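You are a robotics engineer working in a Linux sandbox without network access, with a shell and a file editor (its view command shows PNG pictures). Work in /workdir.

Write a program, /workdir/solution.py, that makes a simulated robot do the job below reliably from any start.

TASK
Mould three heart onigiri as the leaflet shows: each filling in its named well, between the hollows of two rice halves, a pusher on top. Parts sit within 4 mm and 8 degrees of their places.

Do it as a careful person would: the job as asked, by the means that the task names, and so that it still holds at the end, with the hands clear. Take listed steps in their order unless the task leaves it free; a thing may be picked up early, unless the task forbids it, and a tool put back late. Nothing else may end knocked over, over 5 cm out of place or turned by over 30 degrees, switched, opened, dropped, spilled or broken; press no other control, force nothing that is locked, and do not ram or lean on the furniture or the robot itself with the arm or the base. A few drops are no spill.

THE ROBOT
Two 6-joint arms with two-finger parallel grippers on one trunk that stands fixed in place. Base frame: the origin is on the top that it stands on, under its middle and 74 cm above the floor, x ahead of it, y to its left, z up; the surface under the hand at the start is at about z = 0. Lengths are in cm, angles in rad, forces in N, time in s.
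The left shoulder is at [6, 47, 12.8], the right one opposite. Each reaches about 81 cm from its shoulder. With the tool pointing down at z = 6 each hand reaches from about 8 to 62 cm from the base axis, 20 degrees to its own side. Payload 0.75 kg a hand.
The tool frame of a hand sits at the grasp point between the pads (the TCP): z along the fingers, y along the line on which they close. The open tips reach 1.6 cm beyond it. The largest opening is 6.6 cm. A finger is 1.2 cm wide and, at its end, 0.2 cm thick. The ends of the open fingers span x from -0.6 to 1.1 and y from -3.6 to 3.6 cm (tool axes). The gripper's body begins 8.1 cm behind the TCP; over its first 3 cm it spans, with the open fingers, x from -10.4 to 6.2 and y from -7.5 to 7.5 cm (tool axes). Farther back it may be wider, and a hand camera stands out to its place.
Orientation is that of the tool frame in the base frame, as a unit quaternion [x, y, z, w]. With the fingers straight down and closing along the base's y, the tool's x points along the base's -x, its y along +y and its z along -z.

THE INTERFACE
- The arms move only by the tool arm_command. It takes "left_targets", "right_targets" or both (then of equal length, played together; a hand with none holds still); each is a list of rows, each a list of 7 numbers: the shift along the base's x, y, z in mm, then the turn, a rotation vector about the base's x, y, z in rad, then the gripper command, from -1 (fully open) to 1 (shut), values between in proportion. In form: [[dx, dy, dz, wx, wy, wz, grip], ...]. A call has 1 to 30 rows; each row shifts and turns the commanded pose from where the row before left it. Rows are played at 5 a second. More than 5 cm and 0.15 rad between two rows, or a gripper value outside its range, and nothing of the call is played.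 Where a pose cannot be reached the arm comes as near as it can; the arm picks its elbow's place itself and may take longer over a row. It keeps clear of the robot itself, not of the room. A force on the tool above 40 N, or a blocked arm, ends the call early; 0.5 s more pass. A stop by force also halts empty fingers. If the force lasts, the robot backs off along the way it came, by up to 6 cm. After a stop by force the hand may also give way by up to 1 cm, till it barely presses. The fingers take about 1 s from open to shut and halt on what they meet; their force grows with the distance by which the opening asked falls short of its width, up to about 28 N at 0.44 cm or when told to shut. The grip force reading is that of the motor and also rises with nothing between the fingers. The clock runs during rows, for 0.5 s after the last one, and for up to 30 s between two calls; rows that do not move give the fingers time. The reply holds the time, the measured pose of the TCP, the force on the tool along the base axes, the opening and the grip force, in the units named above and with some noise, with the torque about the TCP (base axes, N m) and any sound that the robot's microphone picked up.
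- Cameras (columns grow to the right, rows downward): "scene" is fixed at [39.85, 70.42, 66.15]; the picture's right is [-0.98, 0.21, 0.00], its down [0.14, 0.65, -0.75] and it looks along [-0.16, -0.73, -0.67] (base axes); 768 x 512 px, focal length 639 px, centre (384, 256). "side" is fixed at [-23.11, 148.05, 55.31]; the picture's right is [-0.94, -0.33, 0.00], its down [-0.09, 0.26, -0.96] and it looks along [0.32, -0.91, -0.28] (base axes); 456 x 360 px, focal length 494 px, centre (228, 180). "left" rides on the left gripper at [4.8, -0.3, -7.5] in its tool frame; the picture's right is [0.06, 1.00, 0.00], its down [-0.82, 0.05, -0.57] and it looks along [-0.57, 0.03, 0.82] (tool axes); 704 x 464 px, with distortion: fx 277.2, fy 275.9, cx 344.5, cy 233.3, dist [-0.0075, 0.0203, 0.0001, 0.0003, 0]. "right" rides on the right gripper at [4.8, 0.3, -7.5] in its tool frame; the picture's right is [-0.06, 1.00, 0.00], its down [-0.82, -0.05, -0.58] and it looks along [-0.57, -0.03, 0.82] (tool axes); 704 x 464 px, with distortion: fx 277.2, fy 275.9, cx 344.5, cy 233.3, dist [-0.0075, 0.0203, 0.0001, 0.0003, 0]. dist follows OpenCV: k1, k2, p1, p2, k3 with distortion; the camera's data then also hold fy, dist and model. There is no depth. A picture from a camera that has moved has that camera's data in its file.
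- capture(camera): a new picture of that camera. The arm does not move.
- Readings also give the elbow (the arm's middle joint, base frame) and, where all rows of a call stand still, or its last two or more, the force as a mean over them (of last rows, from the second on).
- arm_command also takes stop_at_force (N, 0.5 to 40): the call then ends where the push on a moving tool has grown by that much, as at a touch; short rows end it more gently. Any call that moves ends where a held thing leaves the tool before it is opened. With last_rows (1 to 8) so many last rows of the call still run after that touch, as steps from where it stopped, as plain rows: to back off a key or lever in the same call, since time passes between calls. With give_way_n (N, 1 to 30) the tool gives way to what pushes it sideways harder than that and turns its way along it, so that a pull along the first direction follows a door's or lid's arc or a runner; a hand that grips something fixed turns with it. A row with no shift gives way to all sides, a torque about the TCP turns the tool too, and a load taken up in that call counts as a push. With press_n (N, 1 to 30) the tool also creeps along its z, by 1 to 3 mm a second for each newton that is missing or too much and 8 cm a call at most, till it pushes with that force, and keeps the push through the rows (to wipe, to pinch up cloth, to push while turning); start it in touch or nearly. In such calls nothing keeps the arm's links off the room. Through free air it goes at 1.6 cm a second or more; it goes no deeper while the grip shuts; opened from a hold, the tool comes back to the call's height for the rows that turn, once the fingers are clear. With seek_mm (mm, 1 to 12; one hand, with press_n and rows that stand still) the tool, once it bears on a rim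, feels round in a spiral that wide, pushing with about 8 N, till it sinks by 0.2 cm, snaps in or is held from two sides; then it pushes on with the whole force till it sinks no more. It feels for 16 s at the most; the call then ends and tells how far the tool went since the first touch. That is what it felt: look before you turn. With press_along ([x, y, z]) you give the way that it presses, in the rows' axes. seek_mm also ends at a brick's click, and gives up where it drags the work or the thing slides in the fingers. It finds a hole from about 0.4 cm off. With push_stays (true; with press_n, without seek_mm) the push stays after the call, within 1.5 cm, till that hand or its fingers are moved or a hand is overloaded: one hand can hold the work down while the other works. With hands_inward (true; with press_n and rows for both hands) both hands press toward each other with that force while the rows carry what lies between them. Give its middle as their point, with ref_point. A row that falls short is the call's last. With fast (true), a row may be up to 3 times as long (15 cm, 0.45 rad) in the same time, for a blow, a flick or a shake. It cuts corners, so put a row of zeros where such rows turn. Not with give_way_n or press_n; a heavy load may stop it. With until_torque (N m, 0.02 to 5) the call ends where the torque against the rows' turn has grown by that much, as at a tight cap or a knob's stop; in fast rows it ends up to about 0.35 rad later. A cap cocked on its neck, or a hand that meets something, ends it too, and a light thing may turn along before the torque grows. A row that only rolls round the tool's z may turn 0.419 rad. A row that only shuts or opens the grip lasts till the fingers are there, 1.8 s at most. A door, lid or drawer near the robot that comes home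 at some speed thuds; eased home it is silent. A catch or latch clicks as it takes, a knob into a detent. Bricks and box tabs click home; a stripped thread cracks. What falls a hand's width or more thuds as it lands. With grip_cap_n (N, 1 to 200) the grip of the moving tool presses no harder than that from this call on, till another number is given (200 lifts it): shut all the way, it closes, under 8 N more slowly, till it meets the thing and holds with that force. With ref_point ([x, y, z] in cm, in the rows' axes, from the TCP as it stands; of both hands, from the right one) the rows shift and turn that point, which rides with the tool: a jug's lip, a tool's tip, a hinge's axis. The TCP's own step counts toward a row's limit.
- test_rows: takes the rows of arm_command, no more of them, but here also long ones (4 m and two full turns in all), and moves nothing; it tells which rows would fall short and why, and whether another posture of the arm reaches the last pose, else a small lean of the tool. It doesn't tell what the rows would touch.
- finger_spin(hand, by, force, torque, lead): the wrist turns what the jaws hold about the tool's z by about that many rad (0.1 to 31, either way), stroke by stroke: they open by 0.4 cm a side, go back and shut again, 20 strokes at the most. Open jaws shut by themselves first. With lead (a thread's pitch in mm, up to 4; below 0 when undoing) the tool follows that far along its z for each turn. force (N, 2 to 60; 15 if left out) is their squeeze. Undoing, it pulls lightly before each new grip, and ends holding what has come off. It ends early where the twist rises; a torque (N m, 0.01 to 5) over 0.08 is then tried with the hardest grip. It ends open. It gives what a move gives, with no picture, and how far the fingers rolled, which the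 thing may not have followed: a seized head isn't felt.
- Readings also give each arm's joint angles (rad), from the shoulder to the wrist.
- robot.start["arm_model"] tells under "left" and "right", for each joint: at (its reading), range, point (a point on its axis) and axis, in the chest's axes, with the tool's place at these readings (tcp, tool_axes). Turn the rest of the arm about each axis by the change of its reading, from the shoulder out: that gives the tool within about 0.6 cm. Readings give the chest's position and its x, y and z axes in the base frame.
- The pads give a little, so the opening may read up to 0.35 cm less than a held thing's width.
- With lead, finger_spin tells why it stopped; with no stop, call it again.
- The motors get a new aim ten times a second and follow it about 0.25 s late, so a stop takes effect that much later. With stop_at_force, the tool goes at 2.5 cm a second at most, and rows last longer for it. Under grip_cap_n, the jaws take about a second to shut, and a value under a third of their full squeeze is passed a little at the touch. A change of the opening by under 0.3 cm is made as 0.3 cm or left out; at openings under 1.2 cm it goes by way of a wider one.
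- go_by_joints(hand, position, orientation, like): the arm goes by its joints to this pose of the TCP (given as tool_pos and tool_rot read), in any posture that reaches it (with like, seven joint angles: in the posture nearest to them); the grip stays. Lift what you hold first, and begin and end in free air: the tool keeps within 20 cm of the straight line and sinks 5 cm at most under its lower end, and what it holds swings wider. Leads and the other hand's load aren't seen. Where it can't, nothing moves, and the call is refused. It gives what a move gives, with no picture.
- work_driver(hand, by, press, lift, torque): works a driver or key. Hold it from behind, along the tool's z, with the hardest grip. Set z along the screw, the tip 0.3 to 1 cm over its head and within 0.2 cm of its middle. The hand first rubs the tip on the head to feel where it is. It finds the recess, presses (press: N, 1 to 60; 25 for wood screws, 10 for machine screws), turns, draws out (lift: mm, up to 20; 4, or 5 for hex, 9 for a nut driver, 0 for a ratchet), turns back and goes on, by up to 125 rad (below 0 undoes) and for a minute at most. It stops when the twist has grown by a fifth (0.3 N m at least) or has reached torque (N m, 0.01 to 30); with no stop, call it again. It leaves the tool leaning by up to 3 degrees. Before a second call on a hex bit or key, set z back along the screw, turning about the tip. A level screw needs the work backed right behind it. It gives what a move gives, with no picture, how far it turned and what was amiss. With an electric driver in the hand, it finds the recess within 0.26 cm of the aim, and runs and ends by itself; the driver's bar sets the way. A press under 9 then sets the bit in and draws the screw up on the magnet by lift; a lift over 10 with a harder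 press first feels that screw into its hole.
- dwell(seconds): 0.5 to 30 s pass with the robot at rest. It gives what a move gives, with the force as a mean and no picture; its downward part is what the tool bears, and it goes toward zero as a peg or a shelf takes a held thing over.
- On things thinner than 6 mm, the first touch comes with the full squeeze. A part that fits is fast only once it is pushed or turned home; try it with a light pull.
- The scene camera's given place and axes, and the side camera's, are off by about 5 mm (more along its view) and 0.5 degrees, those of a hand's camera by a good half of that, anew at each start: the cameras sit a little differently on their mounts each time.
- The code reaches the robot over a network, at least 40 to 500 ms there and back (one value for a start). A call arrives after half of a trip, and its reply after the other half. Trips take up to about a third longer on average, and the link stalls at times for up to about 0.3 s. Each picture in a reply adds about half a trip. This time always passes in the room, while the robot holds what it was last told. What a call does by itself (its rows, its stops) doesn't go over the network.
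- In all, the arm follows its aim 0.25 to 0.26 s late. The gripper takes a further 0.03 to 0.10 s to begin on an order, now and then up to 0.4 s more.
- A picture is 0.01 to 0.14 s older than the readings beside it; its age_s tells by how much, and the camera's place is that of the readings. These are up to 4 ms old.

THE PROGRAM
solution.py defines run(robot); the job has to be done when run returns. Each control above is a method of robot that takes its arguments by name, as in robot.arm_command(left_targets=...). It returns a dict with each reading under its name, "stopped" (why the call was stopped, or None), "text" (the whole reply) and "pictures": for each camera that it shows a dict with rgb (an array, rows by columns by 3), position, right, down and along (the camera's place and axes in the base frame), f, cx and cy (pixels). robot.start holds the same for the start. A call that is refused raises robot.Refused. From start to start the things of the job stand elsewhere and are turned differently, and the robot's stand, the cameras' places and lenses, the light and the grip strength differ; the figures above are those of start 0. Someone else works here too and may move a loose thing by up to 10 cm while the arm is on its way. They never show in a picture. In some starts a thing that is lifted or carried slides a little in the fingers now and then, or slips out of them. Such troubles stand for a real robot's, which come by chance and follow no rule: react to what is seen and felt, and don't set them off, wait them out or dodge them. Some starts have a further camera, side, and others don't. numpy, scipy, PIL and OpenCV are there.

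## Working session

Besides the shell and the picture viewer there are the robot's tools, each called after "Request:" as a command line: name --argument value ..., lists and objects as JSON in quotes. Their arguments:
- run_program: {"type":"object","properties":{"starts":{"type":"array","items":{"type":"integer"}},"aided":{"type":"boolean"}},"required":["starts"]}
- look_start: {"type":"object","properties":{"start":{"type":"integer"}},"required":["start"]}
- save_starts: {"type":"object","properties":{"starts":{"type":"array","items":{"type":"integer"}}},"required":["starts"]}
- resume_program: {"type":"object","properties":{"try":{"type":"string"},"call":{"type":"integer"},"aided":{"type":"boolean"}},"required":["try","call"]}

Start 0 reads:
time_s: 0.0
left_tool_pos: [27.84, 8.34, 27.71]
left_tool_rot: [0.0, 1.0, 0.005, -0.003]
left_contact_force: [0.3, -0.2, -0.1]
left_ft_torque: [0.0, 0.06, 0.01]
left_grip_width: 6.6
left_gripper_force: 0.1
left_joint angles: [1.056, 0.353, 0.0, 0.92, 0.0, 1.881, 1.056]
left_elbow: [13.8, 33.09, 38.91]
right_tool_pos: [31.55, -16.22, 21.89]
right_tool_rot: [0.002, 1.0, -0.003, -0.003]
right_contact_force: [-0.8, 0.2, -0.2]
right_ft_torque: [-0.02, 0.0, 0.03]
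right_grip_width: 6.6
right_gripper_force: 0.1
right_joint angles: [0.878, 0.143, 0.0, 1.421, 0.002, 1.588, 0.881]
right_elbow: [12.51, -39.2, 41.6]
chest position: [0.0, 0.0, 12.8]
chest axes: [[1.0, 0.0004, 0.0], [-0.0004, 1.0, 0.0], [0.0, 0.0, 1.0]]
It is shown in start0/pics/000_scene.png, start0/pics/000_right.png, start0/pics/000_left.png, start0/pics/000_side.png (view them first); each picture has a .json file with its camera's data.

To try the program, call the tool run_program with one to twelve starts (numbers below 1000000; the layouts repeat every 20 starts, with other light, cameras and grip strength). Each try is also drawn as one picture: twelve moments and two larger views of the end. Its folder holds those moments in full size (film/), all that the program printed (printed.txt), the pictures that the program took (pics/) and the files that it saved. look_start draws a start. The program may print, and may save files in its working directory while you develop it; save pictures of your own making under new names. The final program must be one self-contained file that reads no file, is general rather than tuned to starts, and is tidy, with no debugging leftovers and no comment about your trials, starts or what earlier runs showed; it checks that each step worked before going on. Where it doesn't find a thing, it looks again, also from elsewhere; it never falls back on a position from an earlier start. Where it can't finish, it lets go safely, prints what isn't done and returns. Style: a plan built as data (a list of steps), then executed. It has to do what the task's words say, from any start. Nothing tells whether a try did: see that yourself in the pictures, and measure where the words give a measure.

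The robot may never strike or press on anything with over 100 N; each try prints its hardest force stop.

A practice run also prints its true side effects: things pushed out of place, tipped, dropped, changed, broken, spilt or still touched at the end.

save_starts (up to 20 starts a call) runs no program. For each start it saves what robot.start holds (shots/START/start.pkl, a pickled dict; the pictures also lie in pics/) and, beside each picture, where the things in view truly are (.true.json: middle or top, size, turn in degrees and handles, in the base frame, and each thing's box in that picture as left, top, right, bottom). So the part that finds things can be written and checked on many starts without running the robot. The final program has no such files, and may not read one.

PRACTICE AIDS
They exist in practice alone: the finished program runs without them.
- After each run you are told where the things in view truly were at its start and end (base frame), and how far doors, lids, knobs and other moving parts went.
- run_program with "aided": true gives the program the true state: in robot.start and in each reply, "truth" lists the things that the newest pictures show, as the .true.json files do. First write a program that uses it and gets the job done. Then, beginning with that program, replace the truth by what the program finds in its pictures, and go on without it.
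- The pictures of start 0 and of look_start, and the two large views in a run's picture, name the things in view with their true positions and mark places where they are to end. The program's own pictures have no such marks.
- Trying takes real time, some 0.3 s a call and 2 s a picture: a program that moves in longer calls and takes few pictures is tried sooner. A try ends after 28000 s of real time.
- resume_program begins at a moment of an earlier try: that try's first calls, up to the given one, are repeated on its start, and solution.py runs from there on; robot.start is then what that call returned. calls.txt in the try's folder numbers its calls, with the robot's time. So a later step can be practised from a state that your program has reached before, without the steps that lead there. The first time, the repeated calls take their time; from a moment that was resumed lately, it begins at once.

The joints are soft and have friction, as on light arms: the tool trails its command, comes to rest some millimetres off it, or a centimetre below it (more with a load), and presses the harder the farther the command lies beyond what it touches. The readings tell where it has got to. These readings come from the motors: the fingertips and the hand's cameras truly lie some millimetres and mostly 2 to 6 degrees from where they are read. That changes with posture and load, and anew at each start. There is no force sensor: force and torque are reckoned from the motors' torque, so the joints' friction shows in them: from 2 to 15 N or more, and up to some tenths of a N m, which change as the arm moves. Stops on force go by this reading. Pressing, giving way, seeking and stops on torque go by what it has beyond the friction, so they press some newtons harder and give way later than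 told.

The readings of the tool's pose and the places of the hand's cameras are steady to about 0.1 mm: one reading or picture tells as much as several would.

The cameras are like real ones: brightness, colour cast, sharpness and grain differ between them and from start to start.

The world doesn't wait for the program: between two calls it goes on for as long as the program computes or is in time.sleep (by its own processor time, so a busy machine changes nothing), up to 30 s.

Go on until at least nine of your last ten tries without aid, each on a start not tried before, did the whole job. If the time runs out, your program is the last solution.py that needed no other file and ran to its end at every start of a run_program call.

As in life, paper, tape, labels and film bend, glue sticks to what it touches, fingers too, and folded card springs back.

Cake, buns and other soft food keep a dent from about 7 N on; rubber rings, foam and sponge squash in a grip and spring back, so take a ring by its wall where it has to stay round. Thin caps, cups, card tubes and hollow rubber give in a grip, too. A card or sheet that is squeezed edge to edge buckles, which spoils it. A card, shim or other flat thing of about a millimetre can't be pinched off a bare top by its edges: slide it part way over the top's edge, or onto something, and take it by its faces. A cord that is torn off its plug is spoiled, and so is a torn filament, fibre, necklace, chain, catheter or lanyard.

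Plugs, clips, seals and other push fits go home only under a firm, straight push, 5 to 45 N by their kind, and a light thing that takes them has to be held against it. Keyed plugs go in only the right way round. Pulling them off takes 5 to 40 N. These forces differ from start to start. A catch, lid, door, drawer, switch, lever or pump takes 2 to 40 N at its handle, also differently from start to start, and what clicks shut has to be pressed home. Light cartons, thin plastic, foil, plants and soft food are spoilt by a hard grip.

```bash
cd /workdir; ls -laR . | head -60; cat start0/pics/*.json | head -150; nproc; free -g; python3 --version
```

```text
.:
total 16
drwxr-xr-x  4 agent agent 4096 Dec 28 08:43 .
drwxr-xr-x 22 root  root  4096 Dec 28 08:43 ..
drwxr-xr-x  2 agent agent 4096 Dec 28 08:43 pics
drwxr-xr-x  3 agent agent 4096 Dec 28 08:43 start0

./pics:
total 8
drwxr-xr-x 2 agent agent 4096 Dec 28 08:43 .
drwxr-xr-x 4 agent agent 4096 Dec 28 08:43 ..

./start0:
total 12
drwxr-xr-x 3 agent agent 4096 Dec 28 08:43 .
drwxr-xr-x 4 agent agent 4096 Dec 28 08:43 ..
drwxr-xr-x 2 agent agent 4096 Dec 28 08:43 pics

./start0/pics:
total 1748
drwxr-xr-x 2 agent agent   4096 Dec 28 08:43 .
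drwxr-xr-x 3 agent agent   4096 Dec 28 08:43 ..
-rw-r--r-- 1 agent agent    269 Jan  1  1970 000_left.json
-rw-r--r-- 1 agent agent 468839 Jan  1  1970 000_left.png
-rw-r--r-- 1 agent agent    273 Jan  1  1970 000_right.json
-rw-r--r-- 1 agent agent 450274 Jan  1  1970 000_right.png
-rw-r--r-- 1 agent agent    193 Jan  1  1970 000_scene.json
-rw-r--r-- 1 agent agent 586939 Jan  1  1970 000_scene.png
-rw-r--r-- 1 agent agent    196 Jan  1  1970 000_side.json
-rw-r--r-- 1 agent agent 249913 Jan  1  1970 000_side.png
{"position": [23.08, 7.97, 35.21], "right": [-0.0596, 0.9982, 0.0122], "down": [0.8195, 0.0419, 0.5717], "along": [0.57, 0.0441, -0.8204], "f": 277.2, "cx": 344.5, "cy": 233.3, "fy": 275.9, "dist": [-0.0075, 0.0203, 0.0001, 0.0003, 0], "model": "radial", "age_s": 0.03}{"position": [26.84, -15.85, 29.43], "right": [0.0631, 0.998, -0.0061], "down": [0.8198, -0.0483, 0.5705], "along": [0.569, -0.041, -0.8213], "f": 277.2, "cx": 344.5, "cy": 233.3, "fy": 275.9, "dist": [-0.0075, 0.0203, 0.0001, 0.0003, 0], "model": "radial", "age_s": 0.043}{"position": [39.85, 70.42, 66.15], "right": [-0.9767, 0.2147, 0.0], "down": [0.143, 0.6504, -0.746], "along": [-0.1601, -0.7286, -0.6659], "f": 639.0, "cx": 384.0, "cy": 256.0, "age_s": 0.043}{"position": [-23.11, 148.05, 55.31], "right": [-0.9425, -0.3342, 0.0], "down": [-0.0931, 0.2626, -0.9604], "along": [0.321, -0.9052, -0.2787], "f": 494.5, "cx": 228.0, "cy": 180.0, "age_s": 0.03}2
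               total        used        free      shared  buff/cache   available
Mem:               3           0           3           0           0           3
Swap:              0           0           0
Python 3.13.15
```

View /workdir/start0/pics/000_scene.png

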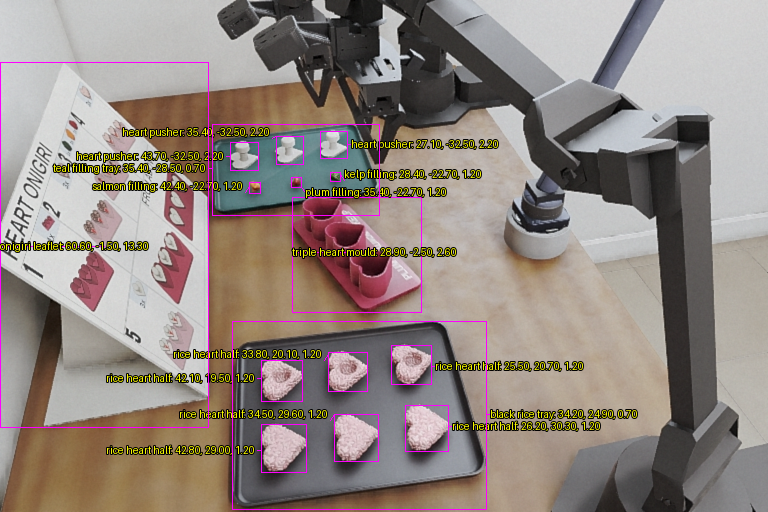

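View /workdir/start0/pics/000_right.png

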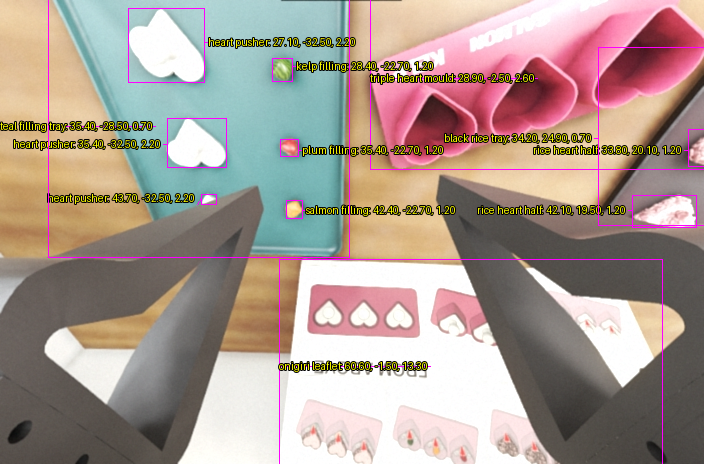

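View /workdir/start0/pics/000_left.png

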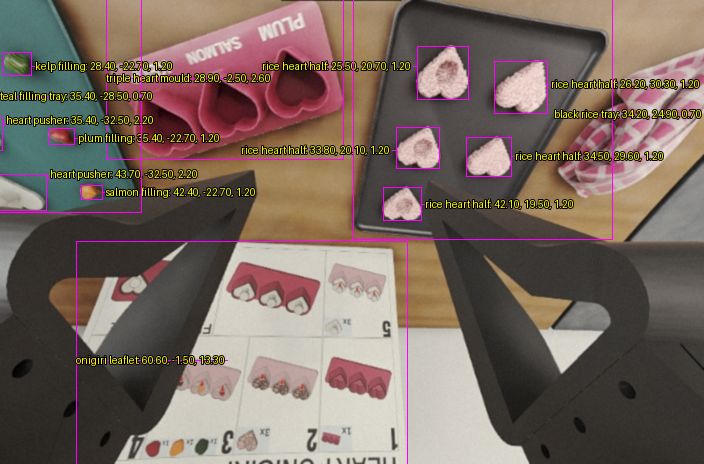

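View /workdir/start0/pics/000_side.png

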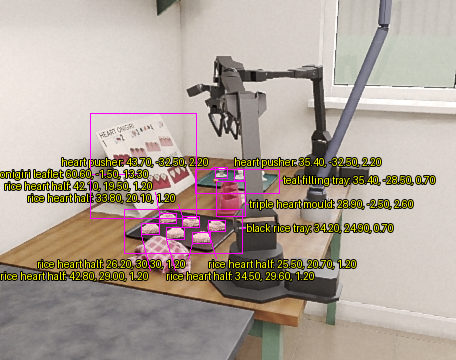

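Request:
save_starts --starts '[0,1,2,3,4,5,6,7,8,9,10,11,12,13,14,15,16,17,18,19]'

```text
shots/0: start.pkl, pics/000_scene.true.json, pics/000_right.true.json, pics/000_left.true.json, pics/000_side.true.json
shots/1: start.pkl, pics/000_scene.true.json, pics/000_right.true.json, pics/000_left.true.json, pics/000_side.true.json
shots/2: start.pkl, pics/000_scene.true.json, pics/000_right.true.json, pics/000_left.true.json, pics/000_side.true.json
shots/3: start.pkl, pics/000_scene.true.json, pics/000_right.true.json, pics/000_left.true.json, pics/000_side.true.json
shots/4: start.pkl, pics/000_scene.true.json, pics/000_right.true.json, pics/000_left.true.json, pics/000_side.true.json
shots/5: start.pkl, pics/000_scene.true.json, pics/000_right.true.json, pics/000_left.true.json, pics/000_side.true.json
shots/6: start.pkl, pics/000_scene.true.json, pics/000_right.true.json, pics/000_left.true.json, pics/000_side.true.json
shots/7: start.pkl, pics/000_scene.true.json, pics/000_right.true.json, pics/000_left.true.json, pics/000_side.true.json
shots/8: start.pkl, pics/000_scene.true.json, pics/000_right.true.json, pics/000_left.true.json, pics/000_side.true.json
shots/9: start.pkl, pics/000_scene.true.json, pics/000_right.true.json, pics/000_left.true.json, pics/000_side.true.json
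shots/10: start.pkl, pics/000_scene.true.json, pics/000_right.true.json, pics/000_left.true.json, pics/000_side.true.json
shots/11: start.pkl, pics/000_scene.true.json, pics/000_right.true.json, pics/000_left.true.json, pics/000_side.true.json
shots/12: start.pkl, pics/000_scene.true.json, pics/000_right.true.json, pics/000_left.true.json, pics/000_side.true.json
shots/13: start.pkl, pics/000_scene.true.json, pics/000_right.true.json, pics/000_left.true.json, pics/000_side.true.json
shots/14: start.pkl, pics/000_scene.true.json, pics/000_right.true.json, pics/000_left.true.json, pics/000_side.true.json
shots/15: start.pkl, pics/000_scene.true.json, pics/000_right.true.json, pics/000_left.true.json, pics/000_side.true.json
shots/16: start.pkl, pics/000_scene.true.json, pics/000_right.true.json, pics/000_left.true.json, pics/000_side.true.json
shots/17: start.pkl, pics/000_scene.true.json, pics/000_right.true.json, pics/000_left.true.json, pics/000_side.true.json
shots/18: start.pkl, pics/000_scene.true.json, pics/000_right.true.json, pics/000_left.true.json, pics/000_side.true.json
shots/19: start.pkl, pics/000_scene.true.json, pics/000_right.true.json, pics/000_left.true.json, pics/000_side.true.json
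```

```bash
cd /workdir; ls shots/0 shots/0/pics; cat shots/0/pics/000_scene.true.json; echo; python3 -c "
import pickle
d=pickle.load(open('shots/0/start.pkl','rb'))
for k,v in d.items():
    if k=='pictures':
        for c,p in v.items(): print(c,{a:(b.shape if a=='rgb' else b) for a,b in p.items()})
    else: print(k,':',v)
"; pip list 2>/dev/null
```

```text
shots/0:
pics
start.pkl

shots/0/pics:
000_left.json
000_left.png
000_left.true.json
000_right.json
000_right.png
000_right.true.json
000_scene.json
000_scene.png
000_scene.true.json
000_side.json
000_side.png
000_side.true.json
{"time_s": 0.0, "things": [{"name": "triple heart mould", "centre": [28.9, -2.5, 2.6], "size": [23.2, 10.4, 5.1], "yaw": -70.0, "tilt": 0, "foot_top_z": [0.0, 5.1], "box": [292, 197, 421, 312]}, {"name": "rice heart half", "centre": [25.5, 20.7, 1.2], "size": [5.5, 4.9, 1.6], "yaw": -90.0, "tilt": 0, "foot_top_z": [0.4, 2.0], "box": [391, 345, 431, 384]}, {"name": "rice heart half", "centre": [26.2, 30.3, 1.2], "size": [5.5, 4.9, 1.6], "yaw": 81.0, "tilt": 180, "foot_top_z": [0.4, 2.0], "box": [405, 405, 448, 451]}, {"name": "plum filling", "centre": [35.4, -22.7, 1.2], "size": [1.8, 1.7, 1.6], "yaw": -90.0, "tilt": 0, "foot_top_z": [0.4, 2.0], "box": [291, 177, 301, 187]}, {"name": "heart pusher", "centre": [27.1, -32.5, 2.2], "size": [5.5, 4.9, 3.6], "yaw": -96.0, "tilt": 0, "foot_top_z": [0.4, 4.0], "box": [320, 131, 347, 158]}, {"name": "rice heart half", "centre": [33.8, 20.1, 1.2], "size": [5.5, 4.9, 1.6], "yaw": -99.0, "tilt": 0, "foot_top_z": [0.4, 2.0], "box": [328, 352, 367, 391]}, {"name": "rice heart half", "centre": [34.5, 29.6, 1.2], "size": [5.5, 4.9, 1.6], "yaw": 88.0, "tilt": 180, "foot_top_z": [0.4, 2.0], "box": [334, 414, 378, 461]}, {"name": "salmon filling", "centre":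 [42.4, -22.7, 1.2], "size": [1.8, 1.7, 1.6], "yaw": -90.0, "tilt": 0, "foot_top_z": [0.4, 2.0], "box": [249, 182, 260, 193]}, {"name": "heart pusher", "centre": [35.4, -32.5, 2.2], "size": [5.5, 4.9, 3.6], "yaw": -87.0, "tilt": 0, "foot_top_z": [0.4, 4.0], "box": [276, 136, 303, 164]}, {"name": "rice heart half", "centre": [42.1, 19.5, 1.2], "size": [5.5, 4.9, 1.6], "yaw": -92.0, "tilt": 0, "foot_top_z": [0.4, 2.0], "box": [261, 360, 302, 401]}, {"name": "rice heart half", "centre": [42.8, 29.0, 1.2], "size": [5.5, 4.9, 1.6], "yaw": 90.0, "tilt": 180, "foot_top_z": [0.4, 2.0], "box": [261, 424, 306, 472]}, {"name": "kelp filling", "centre": [28.4, -22.7, 1.2], "size": [1.8, 1.7, 1.6], "yaw": -90.0, "tilt": 0, "foot_top_z": [0.4, 2.0], "box": [330, 172, 340, 181]}, {"name": "heart pusher", "centre": [43.7, -32.5, 2.2], "size": [5.5, 4.9, 3.6], "yaw": -83.0, "tilt": 0, "foot_top_z": [0.4, 4.0], "box": [230, 142, 258, 170]}, {"name": "teal filling tray", "centre": [35.4, -28.5, 0.7], "size": [23.0, 28.0, 1.3], "yaw": -90.0, "tilt": 0, "foot_top_z": [0.0, 1.3], "box": [212, 124, 379, 215]}, {"name": "black rice tray", "centre": [34.2, 24.9, 0.7], "size": [23.0, 28.0, 1.3], "yaw": -94.0, "tilt": 0, "foot_top_z": [0.0, 1.3], "box": [232, 321, 486, 509]}, {"name": "onigiri leaflet", "centre": [60.6, -1.5, 13.3], "size": [42.0, 19.3, 26.5], "yaw": -91.0, "tilt": 0, "foot_top_z": [0.0, 26.5], "box": [0, 62, 208, 427]}]}
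stopped : None
text : time_s: 0.0
left_tool_pos: [27.84, 8.34, 27.71]
left_tool_rot: [0.0, 1.0, 0.005, -0.003]
left_contact_force: [0.3, -0.2, -0.1]
left_ft_torque: [0.0, 0.06, 0.01]
left_grip_width: 6.6
left_gripper_force: 0.1
left_joint angles: [1.056, 0.353, 0.0, 0.92, 0.0, 1.881, 1.056]
left_elbow: [13.8, 33.09, 38.91]
right_tool_pos: [31.55, -16.22, 21.89]
right_tool_rot: [0.002, 1.0, -0.003, -0.003]
right_contact_force: [-0.8, 0.2, -0.2]
right_ft_torque: [-0.02, 0.0, 0.03]
right_grip_width: 6.6
right_gripper_force: 0.1
right_joint angles: [0.878, 0.143, 0.0, 1.421, 0.002, 1.588, 0.881]
right_elbow: [12.51, -39.2, 41.6]
chest position: [0.0, 0.0, 12.8]
chest axes: [[1.0, 0.0004, 0.0], [-0.0004, 1.0, 0.0], [0.0, 0.0, 1.0]]
time_s : 0.0
left_tool_pos : [27.84, 8.34, 27.71]
left_tool_rot : [0.0, 1.0, 0.005, -0.003]
left_contact_force : [0.3, -0.2, -0.1]
left_ft_torque : [0.0, 0.06, 0.01]
left_grip_width : 6.6
left_gripper_force : 0.1
left_joint angles : [1.056, 0.353, 0.0, 0.92, 0.0, 1.881, 1.056]
left_elbow : [13.8, 33.09, 38.91]
right_tool_pos : [31.55, -16.22, 21.89]
right_tool_rot : [0.002, 1.0, -0.003, -0.003]
right_contact_force : [-0.8, 0.2, -0.2]
right_ft_torque : [-0.02, 0.0, 0.03]
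right_grip_width : 6.6
right_gripper_force : 0.1
right_joint angles : [0.878, 0.143, 0.0, 1.421, 0.002, 1.588, 0.881]
right_elbow : [12.51, -39.2, 41.6]
chest position : [0.0, 0.0, 12.8]
chest axes : [[1.0, 0.0004, 0.0], [-0.0004, 1.0, 0.0], [0.0, 0.0, 1.0]]
scene {'position': array([39.85, 70.42, 66.15]), 'right': array([-0.9767,  0.2147,  0.    ]), 'down': array([ 0.143 ,  0.6504, -0.746 ]), 'along': array([-0.1601, -0.7286, -0.6659]), 'f': 639.0, 'cx': 384.0, 'cy': 256.0, 'age_s': 0.043, 'rgb': (512, 768, 3)}
right {'position': array([ 26.84, -15.85,  29.43]), 'right': array([ 0.0631,  0.998 , -0.0061]), 'down': array([ 0.8198, -0.0483,  0.5705]), 'along': array([ 0.569 , -0.041 , -0.8213]), 'f': 277.2, 'cx': 344.5, 'cy': 233.3, 'fy': 275.9, 'dist': array([-0.0075,  0.0203,  0.0001,  0.0003,  0.    ]), 'model': 'radial', 'age_s': 0.043, 'rgb': (464, 704, 3)}
left {'position': array([23.08,  7.97, 35.21]), 'right': array([-0.0596,  0.9982,  0.0122]), 'down': array([0.8195, 0.0419, 0.5717]), 'along': array([ 0.57  ,  0.0441, -0.8204]), 'f': 277.2, 'cx': 344.5, 'cy': 233.3, 'fy': 275.9, 'dist': array([-0.0075,  0.0203,  0.0001,  0.0003,  0.    ]), 'model': 'radial', 'age_s': 0.03, 'rgb': (464, 704, 3)}
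side {'position': array([-23.11, 148.05,  55.31]), 'right': array([-0.9425, -0.3342,  0.    ]), 'down': array([-0.0931,  0.2626, -0.9604]), 'along': array([ 0.321 , -0.9052, -0.2787]), 'f': 494.5, 'cx': 228.0, 'cy': 180.0, 'age_s': 0.03, 'rgb': (360, 456, 3)}
arm_model : {'left': {'at': [1.05645, 0.35291, 0.0, 0.92014, 0.00017, 1.88112, 1.05505], 'range': [[-3.05433, 3.05433], [-1.81514, 1.22173], [0.0, 0.0], [0.03491, 3.10669], [-3.05433, 3.05433], [-1.8326, 2.19911], [-3.05433, 3.05433]], 'point': [[6.0, 47.0, -4.8], [6.0, 47.0, 0.0], [6.0, 47.0, 0.0], [13.85, 33.11, 26.1], [23.26, 16.46, 31.96], [27.96, 8.13, 34.89], [27.89, 8.25, 24.42]], 'axis': [[0.0, 0.0, -1.0], [0.8706, 0.4919, 0.0], [0.0, 0.0, 0.0], [0.8706, 0.4919, 0.0], [-0.4703, 0.8324, -0.2932], [0.8707, 0.4919, -0.0001], [0.0063, -0.0109, 0.9999]], 'slides': [False, False, False, False, False, False, False], 'tcp': [27.84, 8.35, 14.92], 'tool_axes': [[-1.0, 0.0007, 0.0055], [0.0007, 0.9999, 0.0109], [-0.0055, 0.0109, -0.9999]]}, 'right': {'at': [0.87755, 0.14294, 0.0, 1.42035, 0.00122, 1.58825, 0.88069], 'range': [[-3.05433, 3.05433], [-1.81514, 1.22173], [0.0, 0.0], [0.03491, 3.10669], [-3.05433, 3.05433], [-1.8326, 2.19911], [-3.05433, 3.05433]], 'point': [[6.0, -47.0, -4.8], [6.0, -47.0, 0.0], [6.0, -47.0, 0.0], [12.5, -39.18, 28.85], [25.28, -23.79, 29.0], [31.67, -16.1, 29.07], [31.59, -16.17, 18.6]], 'axis': [[0.0, 0.0, 1.0], [-0.7692, 0.639, 0.0], [0.0, 0.0, 0.0], [-0.7692, 0.639, 0.0], [0.639, 0.7692, 0.0075], [-0.7692, 0.639, 0.0012], [-0.0073, -0.0069, -1.0]], 'slides': [False, False, False, False, False, False, False], 'tcp': [31.53, -16.24, 9.1], 'tool_axes': [[-1.0, 0.0038, 0.0065], [0.0038, 1.0, -0.007], [-0.0065, -0.0069, -1.0]]}}
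```

```bash
cd /workdir; mkdir -p tmp; python3 -c "
import json,pickle,numpy as np
for s in range(20):
    d=pickle.load(open(f'shots/{s}/start.pkl','rb'))
    T={}
    print('==',s,d['left_tool_pos'],d['right_tool_pos'],'scene',d['scene']['position'],d['scene']['f'], d['chest position'], d['arm_model']['left']['point'][0])
    t=json.load(open(f'shots/{s}/pics/000_scene.true.json'))['things']
    for x in sorted(t,key=lambda x:x['name']): print('   ',x['name'],x['centre'],x['size'],x['yaw'],x['tilt'])
" > tmp/layouts.txt; head -90 tmp/layouts.txt; grep -E "==|mould|tray|leaflet" tmp/layouts.txt
python3 -c "
from PIL import Image
for k in range(4):
    im=Image.new('RGB',(768*2,512*3))
    for i in range(5):
        s=k*5+i
        im.paste(Image.open(f'shots/{s}/pics/000_scene.png'),((i%2)*768,(i//2)*512))
    im.save(f'tmp/m{k}.png')
"
```

```text
Traceback (most recent call last):
  File "<string>", line 6, in <module>
    print('==',s,d['left_tool_pos'],d['right_tool_pos'],'scene',d['scene']['position'],d['scene']['f'], d['chest position'], d['arm_model']['left']['point'][0])
                                                                ~^^^^^^^^^
KeyError: 'scene'
```

```bash
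cd /workdir; mkdir -p tmp; python3 -c "
import json,pickle,numpy as np
for s in range(20):
    d=pickle.load(open(f'shots/{s}/start.pkl','rb'))
    T={}
    print('==',s,d['left_tool_pos'],d['right_tool_pos'],'scene',d['pictures']['scene']['position'],d['pictures']['scene']['f'], d['chest position'], d['arm_model']['left']['point'][0])
    t=json.load(open(f'shots/{s}/pics/000_scene.true.json'))['things']
    for x in sorted(t,key=lambda x:x['name']): print('   ',x['name'],x['centre'],x['size'],x['yaw'],x['tilt'])
" > tmp/layouts.txt; head -70 tmp/layouts.txt; grep -E "==|mould|tray|leaflet" tmp/layouts.txt

```

```text
== 0 [27.84, 8.34, 27.71] [31.55, -16.22, 21.89] scene [39.85 70.42 66.15] 639.0 [0.0, 0.0, 12.8] [6.0, 47.0, -4.8]
    black rice tray [34.2, 24.9, 0.7] [23.0, 28.0, 1.3] -94.0 0
    heart pusher [27.1, -32.5, 2.2] [5.5, 4.9, 3.6] -96.0 0
    heart pusher [35.4, -32.5, 2.2] [5.5, 4.9, 3.6] -87.0 0
    heart pusher [43.7, -32.5, 2.2] [5.5, 4.9, 3.6] -83.0 0
    kelp filling [28.4, -22.7, 1.2] [1.8, 1.7, 1.6] -90.0 0
    onigiri leaflet [60.6, -1.5, 13.3] [42.0, 19.3, 26.5] -91.0 0
    plum filling [35.4, -22.7, 1.2] [1.8, 1.7, 1.6] -90.0 0
    rice heart half [25.5, 20.7, 1.2] [5.5, 4.9, 1.6] -90.0 0
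    rice heart half [26.2, 30.3, 1.2] [5.5, 4.9, 1.6] 81.0 180
    rice heart half [33.8, 20.1, 1.2] [5.5, 4.9, 1.6] -99.0 0
    rice heart half [34.5, 29.6, 1.2] [5.5, 4.9, 1.6] 88.0 180
    rice heart half [42.1, 19.5, 1.2] [5.5, 4.9, 1.6] -92.0 0
    rice heart half [42.8, 29.0, 1.2] [5.5, 4.9, 1.6] 90.0 180
    salmon filling [42.4, -22.7, 1.2] [1.8, 1.7, 1.6] -90.0 0
    teal filling tray [35.4, -28.5, 0.7] [23.0, 28.0, 1.3] -90.0 0
    triple heart mould [28.9, -2.5, 2.6] [23.2, 10.4, 5.1] -70.0 0
== 1 [32.82, 13.27, 21.88] [33.09, -12.64, 21.93] scene [  7.71 -52.39  84.75] 568.7 [0.01, 0.01, 12.8] [6.0, 47.0, -4.8]
    black rice tray [33.0, 25.6, 0.7] [23.0, 28.0, 1.3] -87.0 0
    heart pusher [26.2, -32.8, 2.2] [5.5, 4.9, 3.6] -99.0 0
    heart pusher [34.5, -33.2, 2.2] [5.5, 4.9, 3.6] -90.0 0
    heart pusher [42.8, -33.6, 2.2] [5.5, 4.9, 3.6] -86.0 0
    kelp filling [28.1, -23.1, 1.2] [1.8, 1.7, 1.6] -93.0 0
    onigiri leaflet [60.6, -5.5, 13.3] [42.0, 19.3, 26.5] -89.0 0
    plum filling [35.1, -23.4, 1.2] [1.8, 1.7, 1.6] -93.0 0
    rice heart half [24.9, 20.3, 1.2] [5.5, 4.9, 1.6] -83.0 0
    rice heart half [24.4, 29.9, 1.2] [5.5, 4.9, 1.6] 88.0 180
    rice heart half [33.2, 20.8, 1.2] [5.5, 4.9, 1.6] -92.0 0
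    rice heart half [32.7, 30.3, 1.2] [5.5, 4.9, 1.6] 95.0 180
    rice heart half [41.5, 21.2, 1.2] [5.5, 4.9, 1.6] -85.0 0
    rice heart half [41.0, 30.8, 1.2] [5.5, 4.9, 1.6] 97.0 180
    salmon filling [42.1, -23.8, 1.2] [1.8, 1.7, 1.6] -93.0 0
    teal filling tray [34.8, -29.2, 0.7] [23.0, 28.0, 1.3] -93.0 0
    triple heart mould [32.5, 0.9, 2.6] [23.2, 10.4, 5.1] -150.0 0
== 2 [33.13, 12.53, 25.23] [32.68, -13.55, 21.82] scene [-84.69 129.8  134.12] 703.4 [0.0, -0.0, 12.79] [6.0, 47.0, -4.8]
    black rice tray [34.4, 23.6, 0.7] [23.0, 28.0, 1.3] -94.0 0
    heart pusher [25.3, -32.8, 2.2] [5.5, 4.9, 3.6] -103.0 0
    heart pusher [33.5, -33.9, 2.2] [5.5, 4.9, 3.6] -94.0 0
    heart pusher [41.8, -34.9, 2.2] [5.5, 4.9, 3.6] -90.0 0
    kelp filling [27.9, -23.3, 1.2] [1.8, 1.7, 1.6] -97.0 0
    onigiri leaflet [60.9, 0.5, 13.3] [42.0, 19.3, 26.5] -92.0 0
    plum filling [34.8, -24.2, 1.2] [1.8, 1.7, 1.6] -97.0 0
    rice heart half [25.7, 19.3, 1.2] [5.5, 4.9, 1.6] -90.0 0
    rice heart half [26.3, 28.9, 1.2] [5.5, 4.9, 1.6] 81.0 180
    rice heart half [34.0, 18.8, 1.2] [5.5, 4.9, 1.6] -99.0 0
    rice heart half [34.6, 28.4, 1.2] [5.5, 4.9, 1.6] 88.0 180
    rice heart half [42.3, 18.3, 1.2] [5.5, 4.9, 1.6] -92.0 0
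    rice heart half [42.9, 27.9, 1.2] [5.5, 4.9, 1.6] 90.0 180
    salmon filling [41.7, -25.0, 1.2] [1.8, 1.7, 1.6] -97.0 0
    teal filling tray [34.1, -29.9, 0.7] [23.0, 28.0, 1.3] -97.0 0
    triple heart mould [33.7, -2.8, 2.6] [23.2, 10.4, 5.1] -80.0 0
== 3 [34.3, 8.96, 21.71] [26.84, -10.9, 21.85] scene [48.75 70.78 60.53] 634.2 [-0.01, -0.0, 12.81] [6.0, 47.0, -4.8]
    black rice tray [33.4, 24.2, 0.7] [23.0, 28.0, 1.3] -94.0 0
    heart pusher [27.1, -32.5, 2.2] [5.5, 4.9, 3.6] -96.0 0
    heart pusher [34.7, -30.3, 2.2] [5.5, 4.9, 3.6] 138.0 0
    heart pusher [43.7, -32.5, 2.2] [5.5, 4.9, 3.6] -83.0 0
    kelp filling [28.4, -22.7, 1.2] [1.8, 1.7, 1.6] -90.0 0
    onigiri leaflet [60.2, -1.4, 13.3] [42.0, 19.3, 26.5] -90.0 0
    plum filling [35.4, -22.7, 1.2] [1.8, 1.7, 1.6] -90.0 0
    rice heart half [24.7, 20.0, 1.2] [5.5, 4.9, 1.6] -90.0 0
    rice heart half [25.4, 29.6, 1.2] [5.5, 4.9, 1.6] 81.0 180
    rice heart half [33.0, 19.4, 1.2] [5.5, 4.9, 1.6] -99.0 0
    rice heart half [33.6, 29.0, 1.2] [5.5, 4.9, 1.6] 88.0 180
    rice heart half [41.3, 18.9, 1.2] [5.5, 4.9, 1.6] -92.0 0
    rice heart half [41.9, 28.5, 1.2] [5.5, 4.9, 1.6] 90.0 180
    salmon filling [42.4, -22.7, 1.2] [1.8, 1.7, 1.6] -90.0 0
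    teal filling tray [35.4, -28.5, 0.7] [23.0, 28.0, 1.3] -90.0 0
    triple heart mould [31.9, -1.7, 2.6] [23.2, 10.4, 5.1] -88.0 0
== 4 [33.53, 11.49, 21.92] [35.96, -21.32, 21.96] scene [-46.58 146.09 150.17] 703.4 [0.01, 0.0, 12.79] [6.0, 47.0, -4.8]
    black rice tray [33.5, 24.9, 0.7] [23.0, 28.0, 1.3] -91.0 0
== 0 [27.84, 8.34, 27.71] [31.55, -16.22, 21.89] scene [39.85 70.42 66.15] 639.0 [0.0, 0.0, 12.8] [6.0, 47.0, -4.8]
    black rice tray [34.2, 24.9, 0.7] [23.0, 28.0, 1.3] -94.0 0
    onigiri leaflet [60.6, -1.5, 13.3] [42.0, 19.3, 26.5] -91.0 0
    teal filling tray [35.4, -28.5, 0.7] [23.0, 28.0, 1.3] -90.0 0
    triple heart mould [28.9, -2.5, 2.6] [23.2, 10.4, 5.1] -70.0 0
== 1 [32.82, 13.27, 21.88] [33.09, -12.64, 21.93] scene [  7.71 -52.39  84.75] 568.7 [0.01, 0.01, 12.8] [6.0, 47.0, -4.8]
    black rice tray [33.0, 25.6, 0.7] [23.0, 28.0, 1.3] -87.0 0
    onigiri leaflet [60.6, -5.5, 13.3] [42.0, 19.3, 26.5] -89.0 0
    teal filling tray [34.8, -29.2, 0.7] [23.0, 28.0, 1.3] -93.0 0
    triple heart mould [32.5, 0.9, 2.6] [23.2, 10.4, 5.1] -150.0 0
== 2 [33.13, 12.53, 25.23] [32.68, -13.55, 21.82] scene [-84.69 129.8  134.12] 703.4 [0.0, -0.0, 12.79] [6.0, 47.0, -4.8]
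    black rice tray [34.4, 23.6, 0.7] [23.0, 28.0, 1.3] -94.0 0
    onigiri leaflet [60.9, 0.5, 13.3] [42.0, 19.3, 26.5] -92.0 0
    teal filling tray [34.1, -29.9, 0.7] [23.0, 28.0, 1.3] -97.0 0
    triple heart mould [33.7, -2.8, 2.6] [23.2, 10.4, 5.1] -80.0 0
== 3 [34.3, 8.96, 21.71] [26.84, -10.9, 21.85] scene [48.75 70.78 60.53] 634.2 [-0.01, -0.0, 12.81] [6.0, 47.0, -4.8]
    black rice tray [33.4, 24.2, 0.7] [23.0, 28.0, 1.3] -94.0 0
    onigiri leaflet [60.2, -1.4, 13.3] [42.0, 19.3, 26.5] -90.0 0
    teal filling tray [35.4, -28.5, 0.7] [23.0, 28.0, 1.3] -90.0 0
    triple heart mould [31.9, -1.7, 2.6] [23.2, 10.4, 5.1] -88.0 0
== 4 [33.53, 11.49, 21.92] [35.96, -21.32, 21.96] scene [-46.58 146.09 150.17] 703.4 [0.01, 0.0, 12.79] [6.0, 47.0, -4.8]
    black rice tray [33.5, 24.9, 0.7] [23.0, 28.0, 1.3] -91.0 0
    onigiri leaflet [61.4, -1.4, 13.3] [42.0, 19.3, 26.5] -89.0 0
    teal filling tray [34.6, -29.2, 0.7] [23.0, 28.0, 1.3] -88.0 0
    triple heart mould [28.7, -2.3, 2.6] [23.2, 10.4, 5.1] 42.0 0
== 5 [33.16, 12.49, 21.8] [36.82, -19.83, 21.91] scene [-28.2  -59.95  52.59] 703.4 [0.01, -0.01, 12.82] [6.0, 47.0, -4.8]
    black rice tray [34.2, 24.8, 0.7] [23.0, 28.0, 1.3] -84.0 0
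    onigiri leaflet [60.4, -1.5, 13.3] [42.0, 19.3, 26.5] -91.0 0
    teal filling tray [35.4, -28.5, 0.7] [23.0, 28.0, 1.3] -90.0 0
    triple heart mould [26.9, -2.5, 2.6] [23.2, 10.4, 5.1] -91.0 0
== 6 [32.96, 13.09, 21.88] [33.31, -11.97, 21.85] scene [38.05 49.08 90.  ] 562.9 [-0.01, 0.02, 12.8] [6.0, 47.0, -4.8]
    black rice tray [32.6, 25.3, 0.7] [23.0, 28.0, 1.3] -78.0 0
    onigiri leaflet [60.5, -2.2, 13.3] [42.0, 19.3, 26.5] -91.0 0
    teal filling tray [35.4, -28.5, 0.7] [23.0, 28.0, 1.3] -90.0 0
    triple heart mould [28.7, -2.5, 2.6] [23.2, 10.4, 5.1] -96.0 0
== 7 [34.02, 9.95, 21.81] [32.62, -13.71, 21.82] scene [ 13.86 -48.88  87.6 ] 614.6 [0.0, 0.01, 12.79] [6.0, 47.0, -4.8]
    black rice tray [33.2, 25.2, 0.7] [23.0, 28.0, 1.3] -89.0 0
    onigiri leaflet [62.1, -6.4, 13.3] [42.0, 19.3, 26.5] -90.0 0
    teal filling tray [35.4, -28.5, 0.7] [23.0, 28.0, 1.3] -90.0 0
    triple heart mould [34.9, -2.8, 2.6] [23.2, 10.4, 5.1] -93.0 0
== 8 [34.52, 8.08, 24.32] [32.57, -13.95, 26.1] scene [  3.14 -52.5   84.22] 667.7 [-0.0, -0.02, 12.8] [6.0, 47.0, -4.8]
    black rice tray [34.4, 24.9, 0.7] [23.0, 28.0, 1.3] -93.0 0
    onigiri leaflet [61.1, -3.6, 13.3] [42.0, 19.3, 26.5] -90.0 0
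    teal filling tray [34.7, -30.2, 0.7] [23.0, 28.0, 1.3] -89.0 0
    triple heart mould [31.2, -3.5, 2.6] [23.2, 10.4, 5.1] 170.0 0
== 9 [33.15, 12.4, 24.43] [31.75, -15.66, 21.92] scene [ 3.91 -4.87 98.99] 665.6 [-0.0, -0.01, 12.81] [6.0, 47.0, -4.8]
    black rice tray [33.1, 24.9, 0.7] [23.0, 28.0, 1.3] -92.0 0
    onigiri leaflet [62.1, -2.6, 13.3] [42.0, 19.3, 26.5] -90.0 0
    teal filling tray [34.2, -28.6, 0.7] [23.0, 28.0, 1.3] -86.0 0
    triple heart mould [33.2, -1.6, 2.6] [23.2, 10.4, 5.1] -77.0 0
== 10 [32.33, 14.52, 21.96] [36.7, -20.11, 21.99] scene [-24.29 -52.83  62.12] 683.3 [-0.0, -0.0, 12.8] [6.0, 47.0, -4.8]
    black rice tray [32.8, 24.7, 0.7] [23.0, 28.0, 1.3] -99.0 0
    onigiri leaflet [60.9, -5.0, 13.3] [42.0, 19.3, 26.5] -93.0 0
    teal filling tray [35.4, -28.5, 0.7] [23.0, 28.0, 1.3] -90.0 0
    triple heart mould [31.7, -0.6, 2.6] [23.2, 10.4, 5.1] 15.0 0
== 11 [32.05, 14.96, 21.88] [36.71, -20.15, 21.87] scene [-3.1  -4.28 97.52] 703.4 [-0.01, -0.02, 12.81] [6.0, 47.0, -4.8]
    black rice tray [35.4, 24.5, 0.7] [23.0, 28.0, 1.3] -90.0 0
    onigiri leaflet [61.0, -1.9, 13.3] [42.0, 19.3, 26.5] -92.0 0
    teal filling tray [33.7, -28.4, 0.7] [23.0, 28.0, 1.3] -87.0 0
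    triple heart mould [29.6, -1.2, 2.6] [23.2, 10.4, 5.1] -88.0 0
== 12 [33.63, 11.26, 25.62] [31.97, -15.33, 25.84] scene [62.42 74.58 34.14] 641.5 [0.0, 0.0, 12.79] [6.0, 47.0, -4.8]
    black rice tray [34.7, 24.7, 0.7] [23.0, 28.0, 1.3] -92.0 0
    onigiri leaflet [61.3, -4.4, 13.3] [42.0, 19.3, 26.5] -89.0 0
    teal filling tray [33.5, -28.3, 0.7] [23.0, 28.0, 1.3] -85.0 0
    triple heart mould [33.9, 0.9, 2.6] [23.2, 10.4, 5.1] -29.0 0
== 13 [34.16, 9.47, 21.84] [32.14, -14.84, 21.96] scene [13.61 79.14 38.96] 703.4 [0.01, 0.01, 12.78] [6.0, 47.0, -4.8]
    black rice tray [35.4, 24.5, 0.7] [23.0, 28.0, 1.3] -90.0 0
    onigiri leaflet [61.4, -2.6, 13.3] [42.0, 19.3, 26.5] -90.0 0
    teal filling tray [34.2, -28.3, 0.7] [23.0, 28.0, 1.3] -87.0 0
    triple heart mould [29.9, -1.9, 2.6] [23.2, 10.4, 5.1] -178.0 0
== 14 [28.0, 7.48, 27.17] [31.72, -15.69, 21.86] scene [-8.84 -0.47 65.21] 366.2 [-0.0, -0.01, 12.81] [6.0, 47.0, -4.8]
    black rice tray [33.5, 24.3, 0.7] [23.0, 28.0, 1.3] -85.0 0
    onigiri leaflet [61.2, -2.0, 13.3] [42.0, 19.3, 26.5] -89.0 0
    teal filling tray [35.4, -28.5, 0.7] [23.0, 28.0, 1.3] -90.0 0
    triple heart mould [32.2, -3.2, 2.6] [23.2, 10.4, 5.1] -82.0 0
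== 15 [33.8, 10.62, 21.73] [31.51, -16.21, 21.87] scene [-19.75 -59.06  62.74] 685.1 [0.02, -0.01, 12.82] [6.0, 47.0, -4.8]
    black rice tray [33.4, 24.7, 0.7] [23.0, 28.0, 1.3] -88.0 0
    onigiri leaflet [60.9, -3.3, 13.3] [42.0, 19.3, 26.5] -88.0 0
    teal filling tray [35.4, -28.5, 0.7] [23.0, 28.0, 1.3] -90.0 0
    triple heart mould [28.1, -1.5, 2.6] [23.2, 10.4, 5.1] -82.0 0
== 16 [34.97, 5.89, 21.72] [36.74, -20.04, 21.87] scene [ -7.04 -64.38  68.  ] 586.3 [-0.01, 0.0, 12.8] [6.0, 47.0, -4.8]
    black rice tray [35.4, 19.5, 0.7] [23.0, 28.0, 1.3] -90.0 0
    onigiri leaflet [61.7, -5.7, 13.3] [42.0, 19.3, 26.5] -89.0 0
    teal filling tray [33.5, -33.4, 0.7] [23.0, 28.0, 1.3] -84.0 0
    triple heart mould [36.4, -6.2, 2.6] [23.2, 10.4, 5.1] -78.0 0
== 17 [33.81, 10.62, 24.84] [31.72, -15.81, 27.84] scene [53.03 78.59 35.92] 696.0 [-0.0, -0.01, 12.79] [6.0, 47.0, -4.8]
    black rice tray [34.0, 25.2, 0.7] [23.0, 28.0, 1.3] -87.0 0
    onigiri leaflet [61.0, 2.4, 13.3] [42.0, 19.3, 26.5] -92.0 0
    teal filling tray [33.8, -28.4, 0.7] [23.0, 28.0, 1.3] -87.0 0
    triple heart mould [36.9, -2.5, 2.6] [23.2, 10.4, 5.1] -89.0 0
== 18 [32.22, 14.86, 21.91] [30.5, -17.99, 24.6] scene [-52.57 110.55  99.73] 703.4 [-0.02, -0.01, 12.79] [6.0, 47.0, -4.8]
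    black rice tray [33.8, 25.0, 0.7] [23.0, 28.0, 1.3] -93.0 0
    onigiri leaflet [60.4, -3.6, 13.3] [42.0, 19.3, 26.5] -90.0 0
    teal filling tray [34.4, -28.9, 0.7] [23.0, 28.0, 1.3] -95.0 0
    triple heart mould [32.7, -3.0, 2.6] [23.2, 10.4, 5.1] -90.0 0
== 19 [32.08, 15.08, 21.87] [31.75, -15.68, 21.91] scene [-66.05 130.25 151.  ] 703.4 [0.0, -0.01, 12.8] [6.0, 47.0, -4.8]
    black rice tray [33.7, 24.7, 0.7] [23.0, 28.0, 1.3] -90.0 0
    onigiri leaflet [60.8, -1.0, 13.3] [42.0, 19.3, 26.5] -91.0 0
    teal filling tray [34.9, -29.0, 0.7] [23.0, 28.0, 1.3] -90.0 0
    triple heart mould [37.0, -0.2, 2.6] [23.2, 10.4, 5.1] -91.0 0
```

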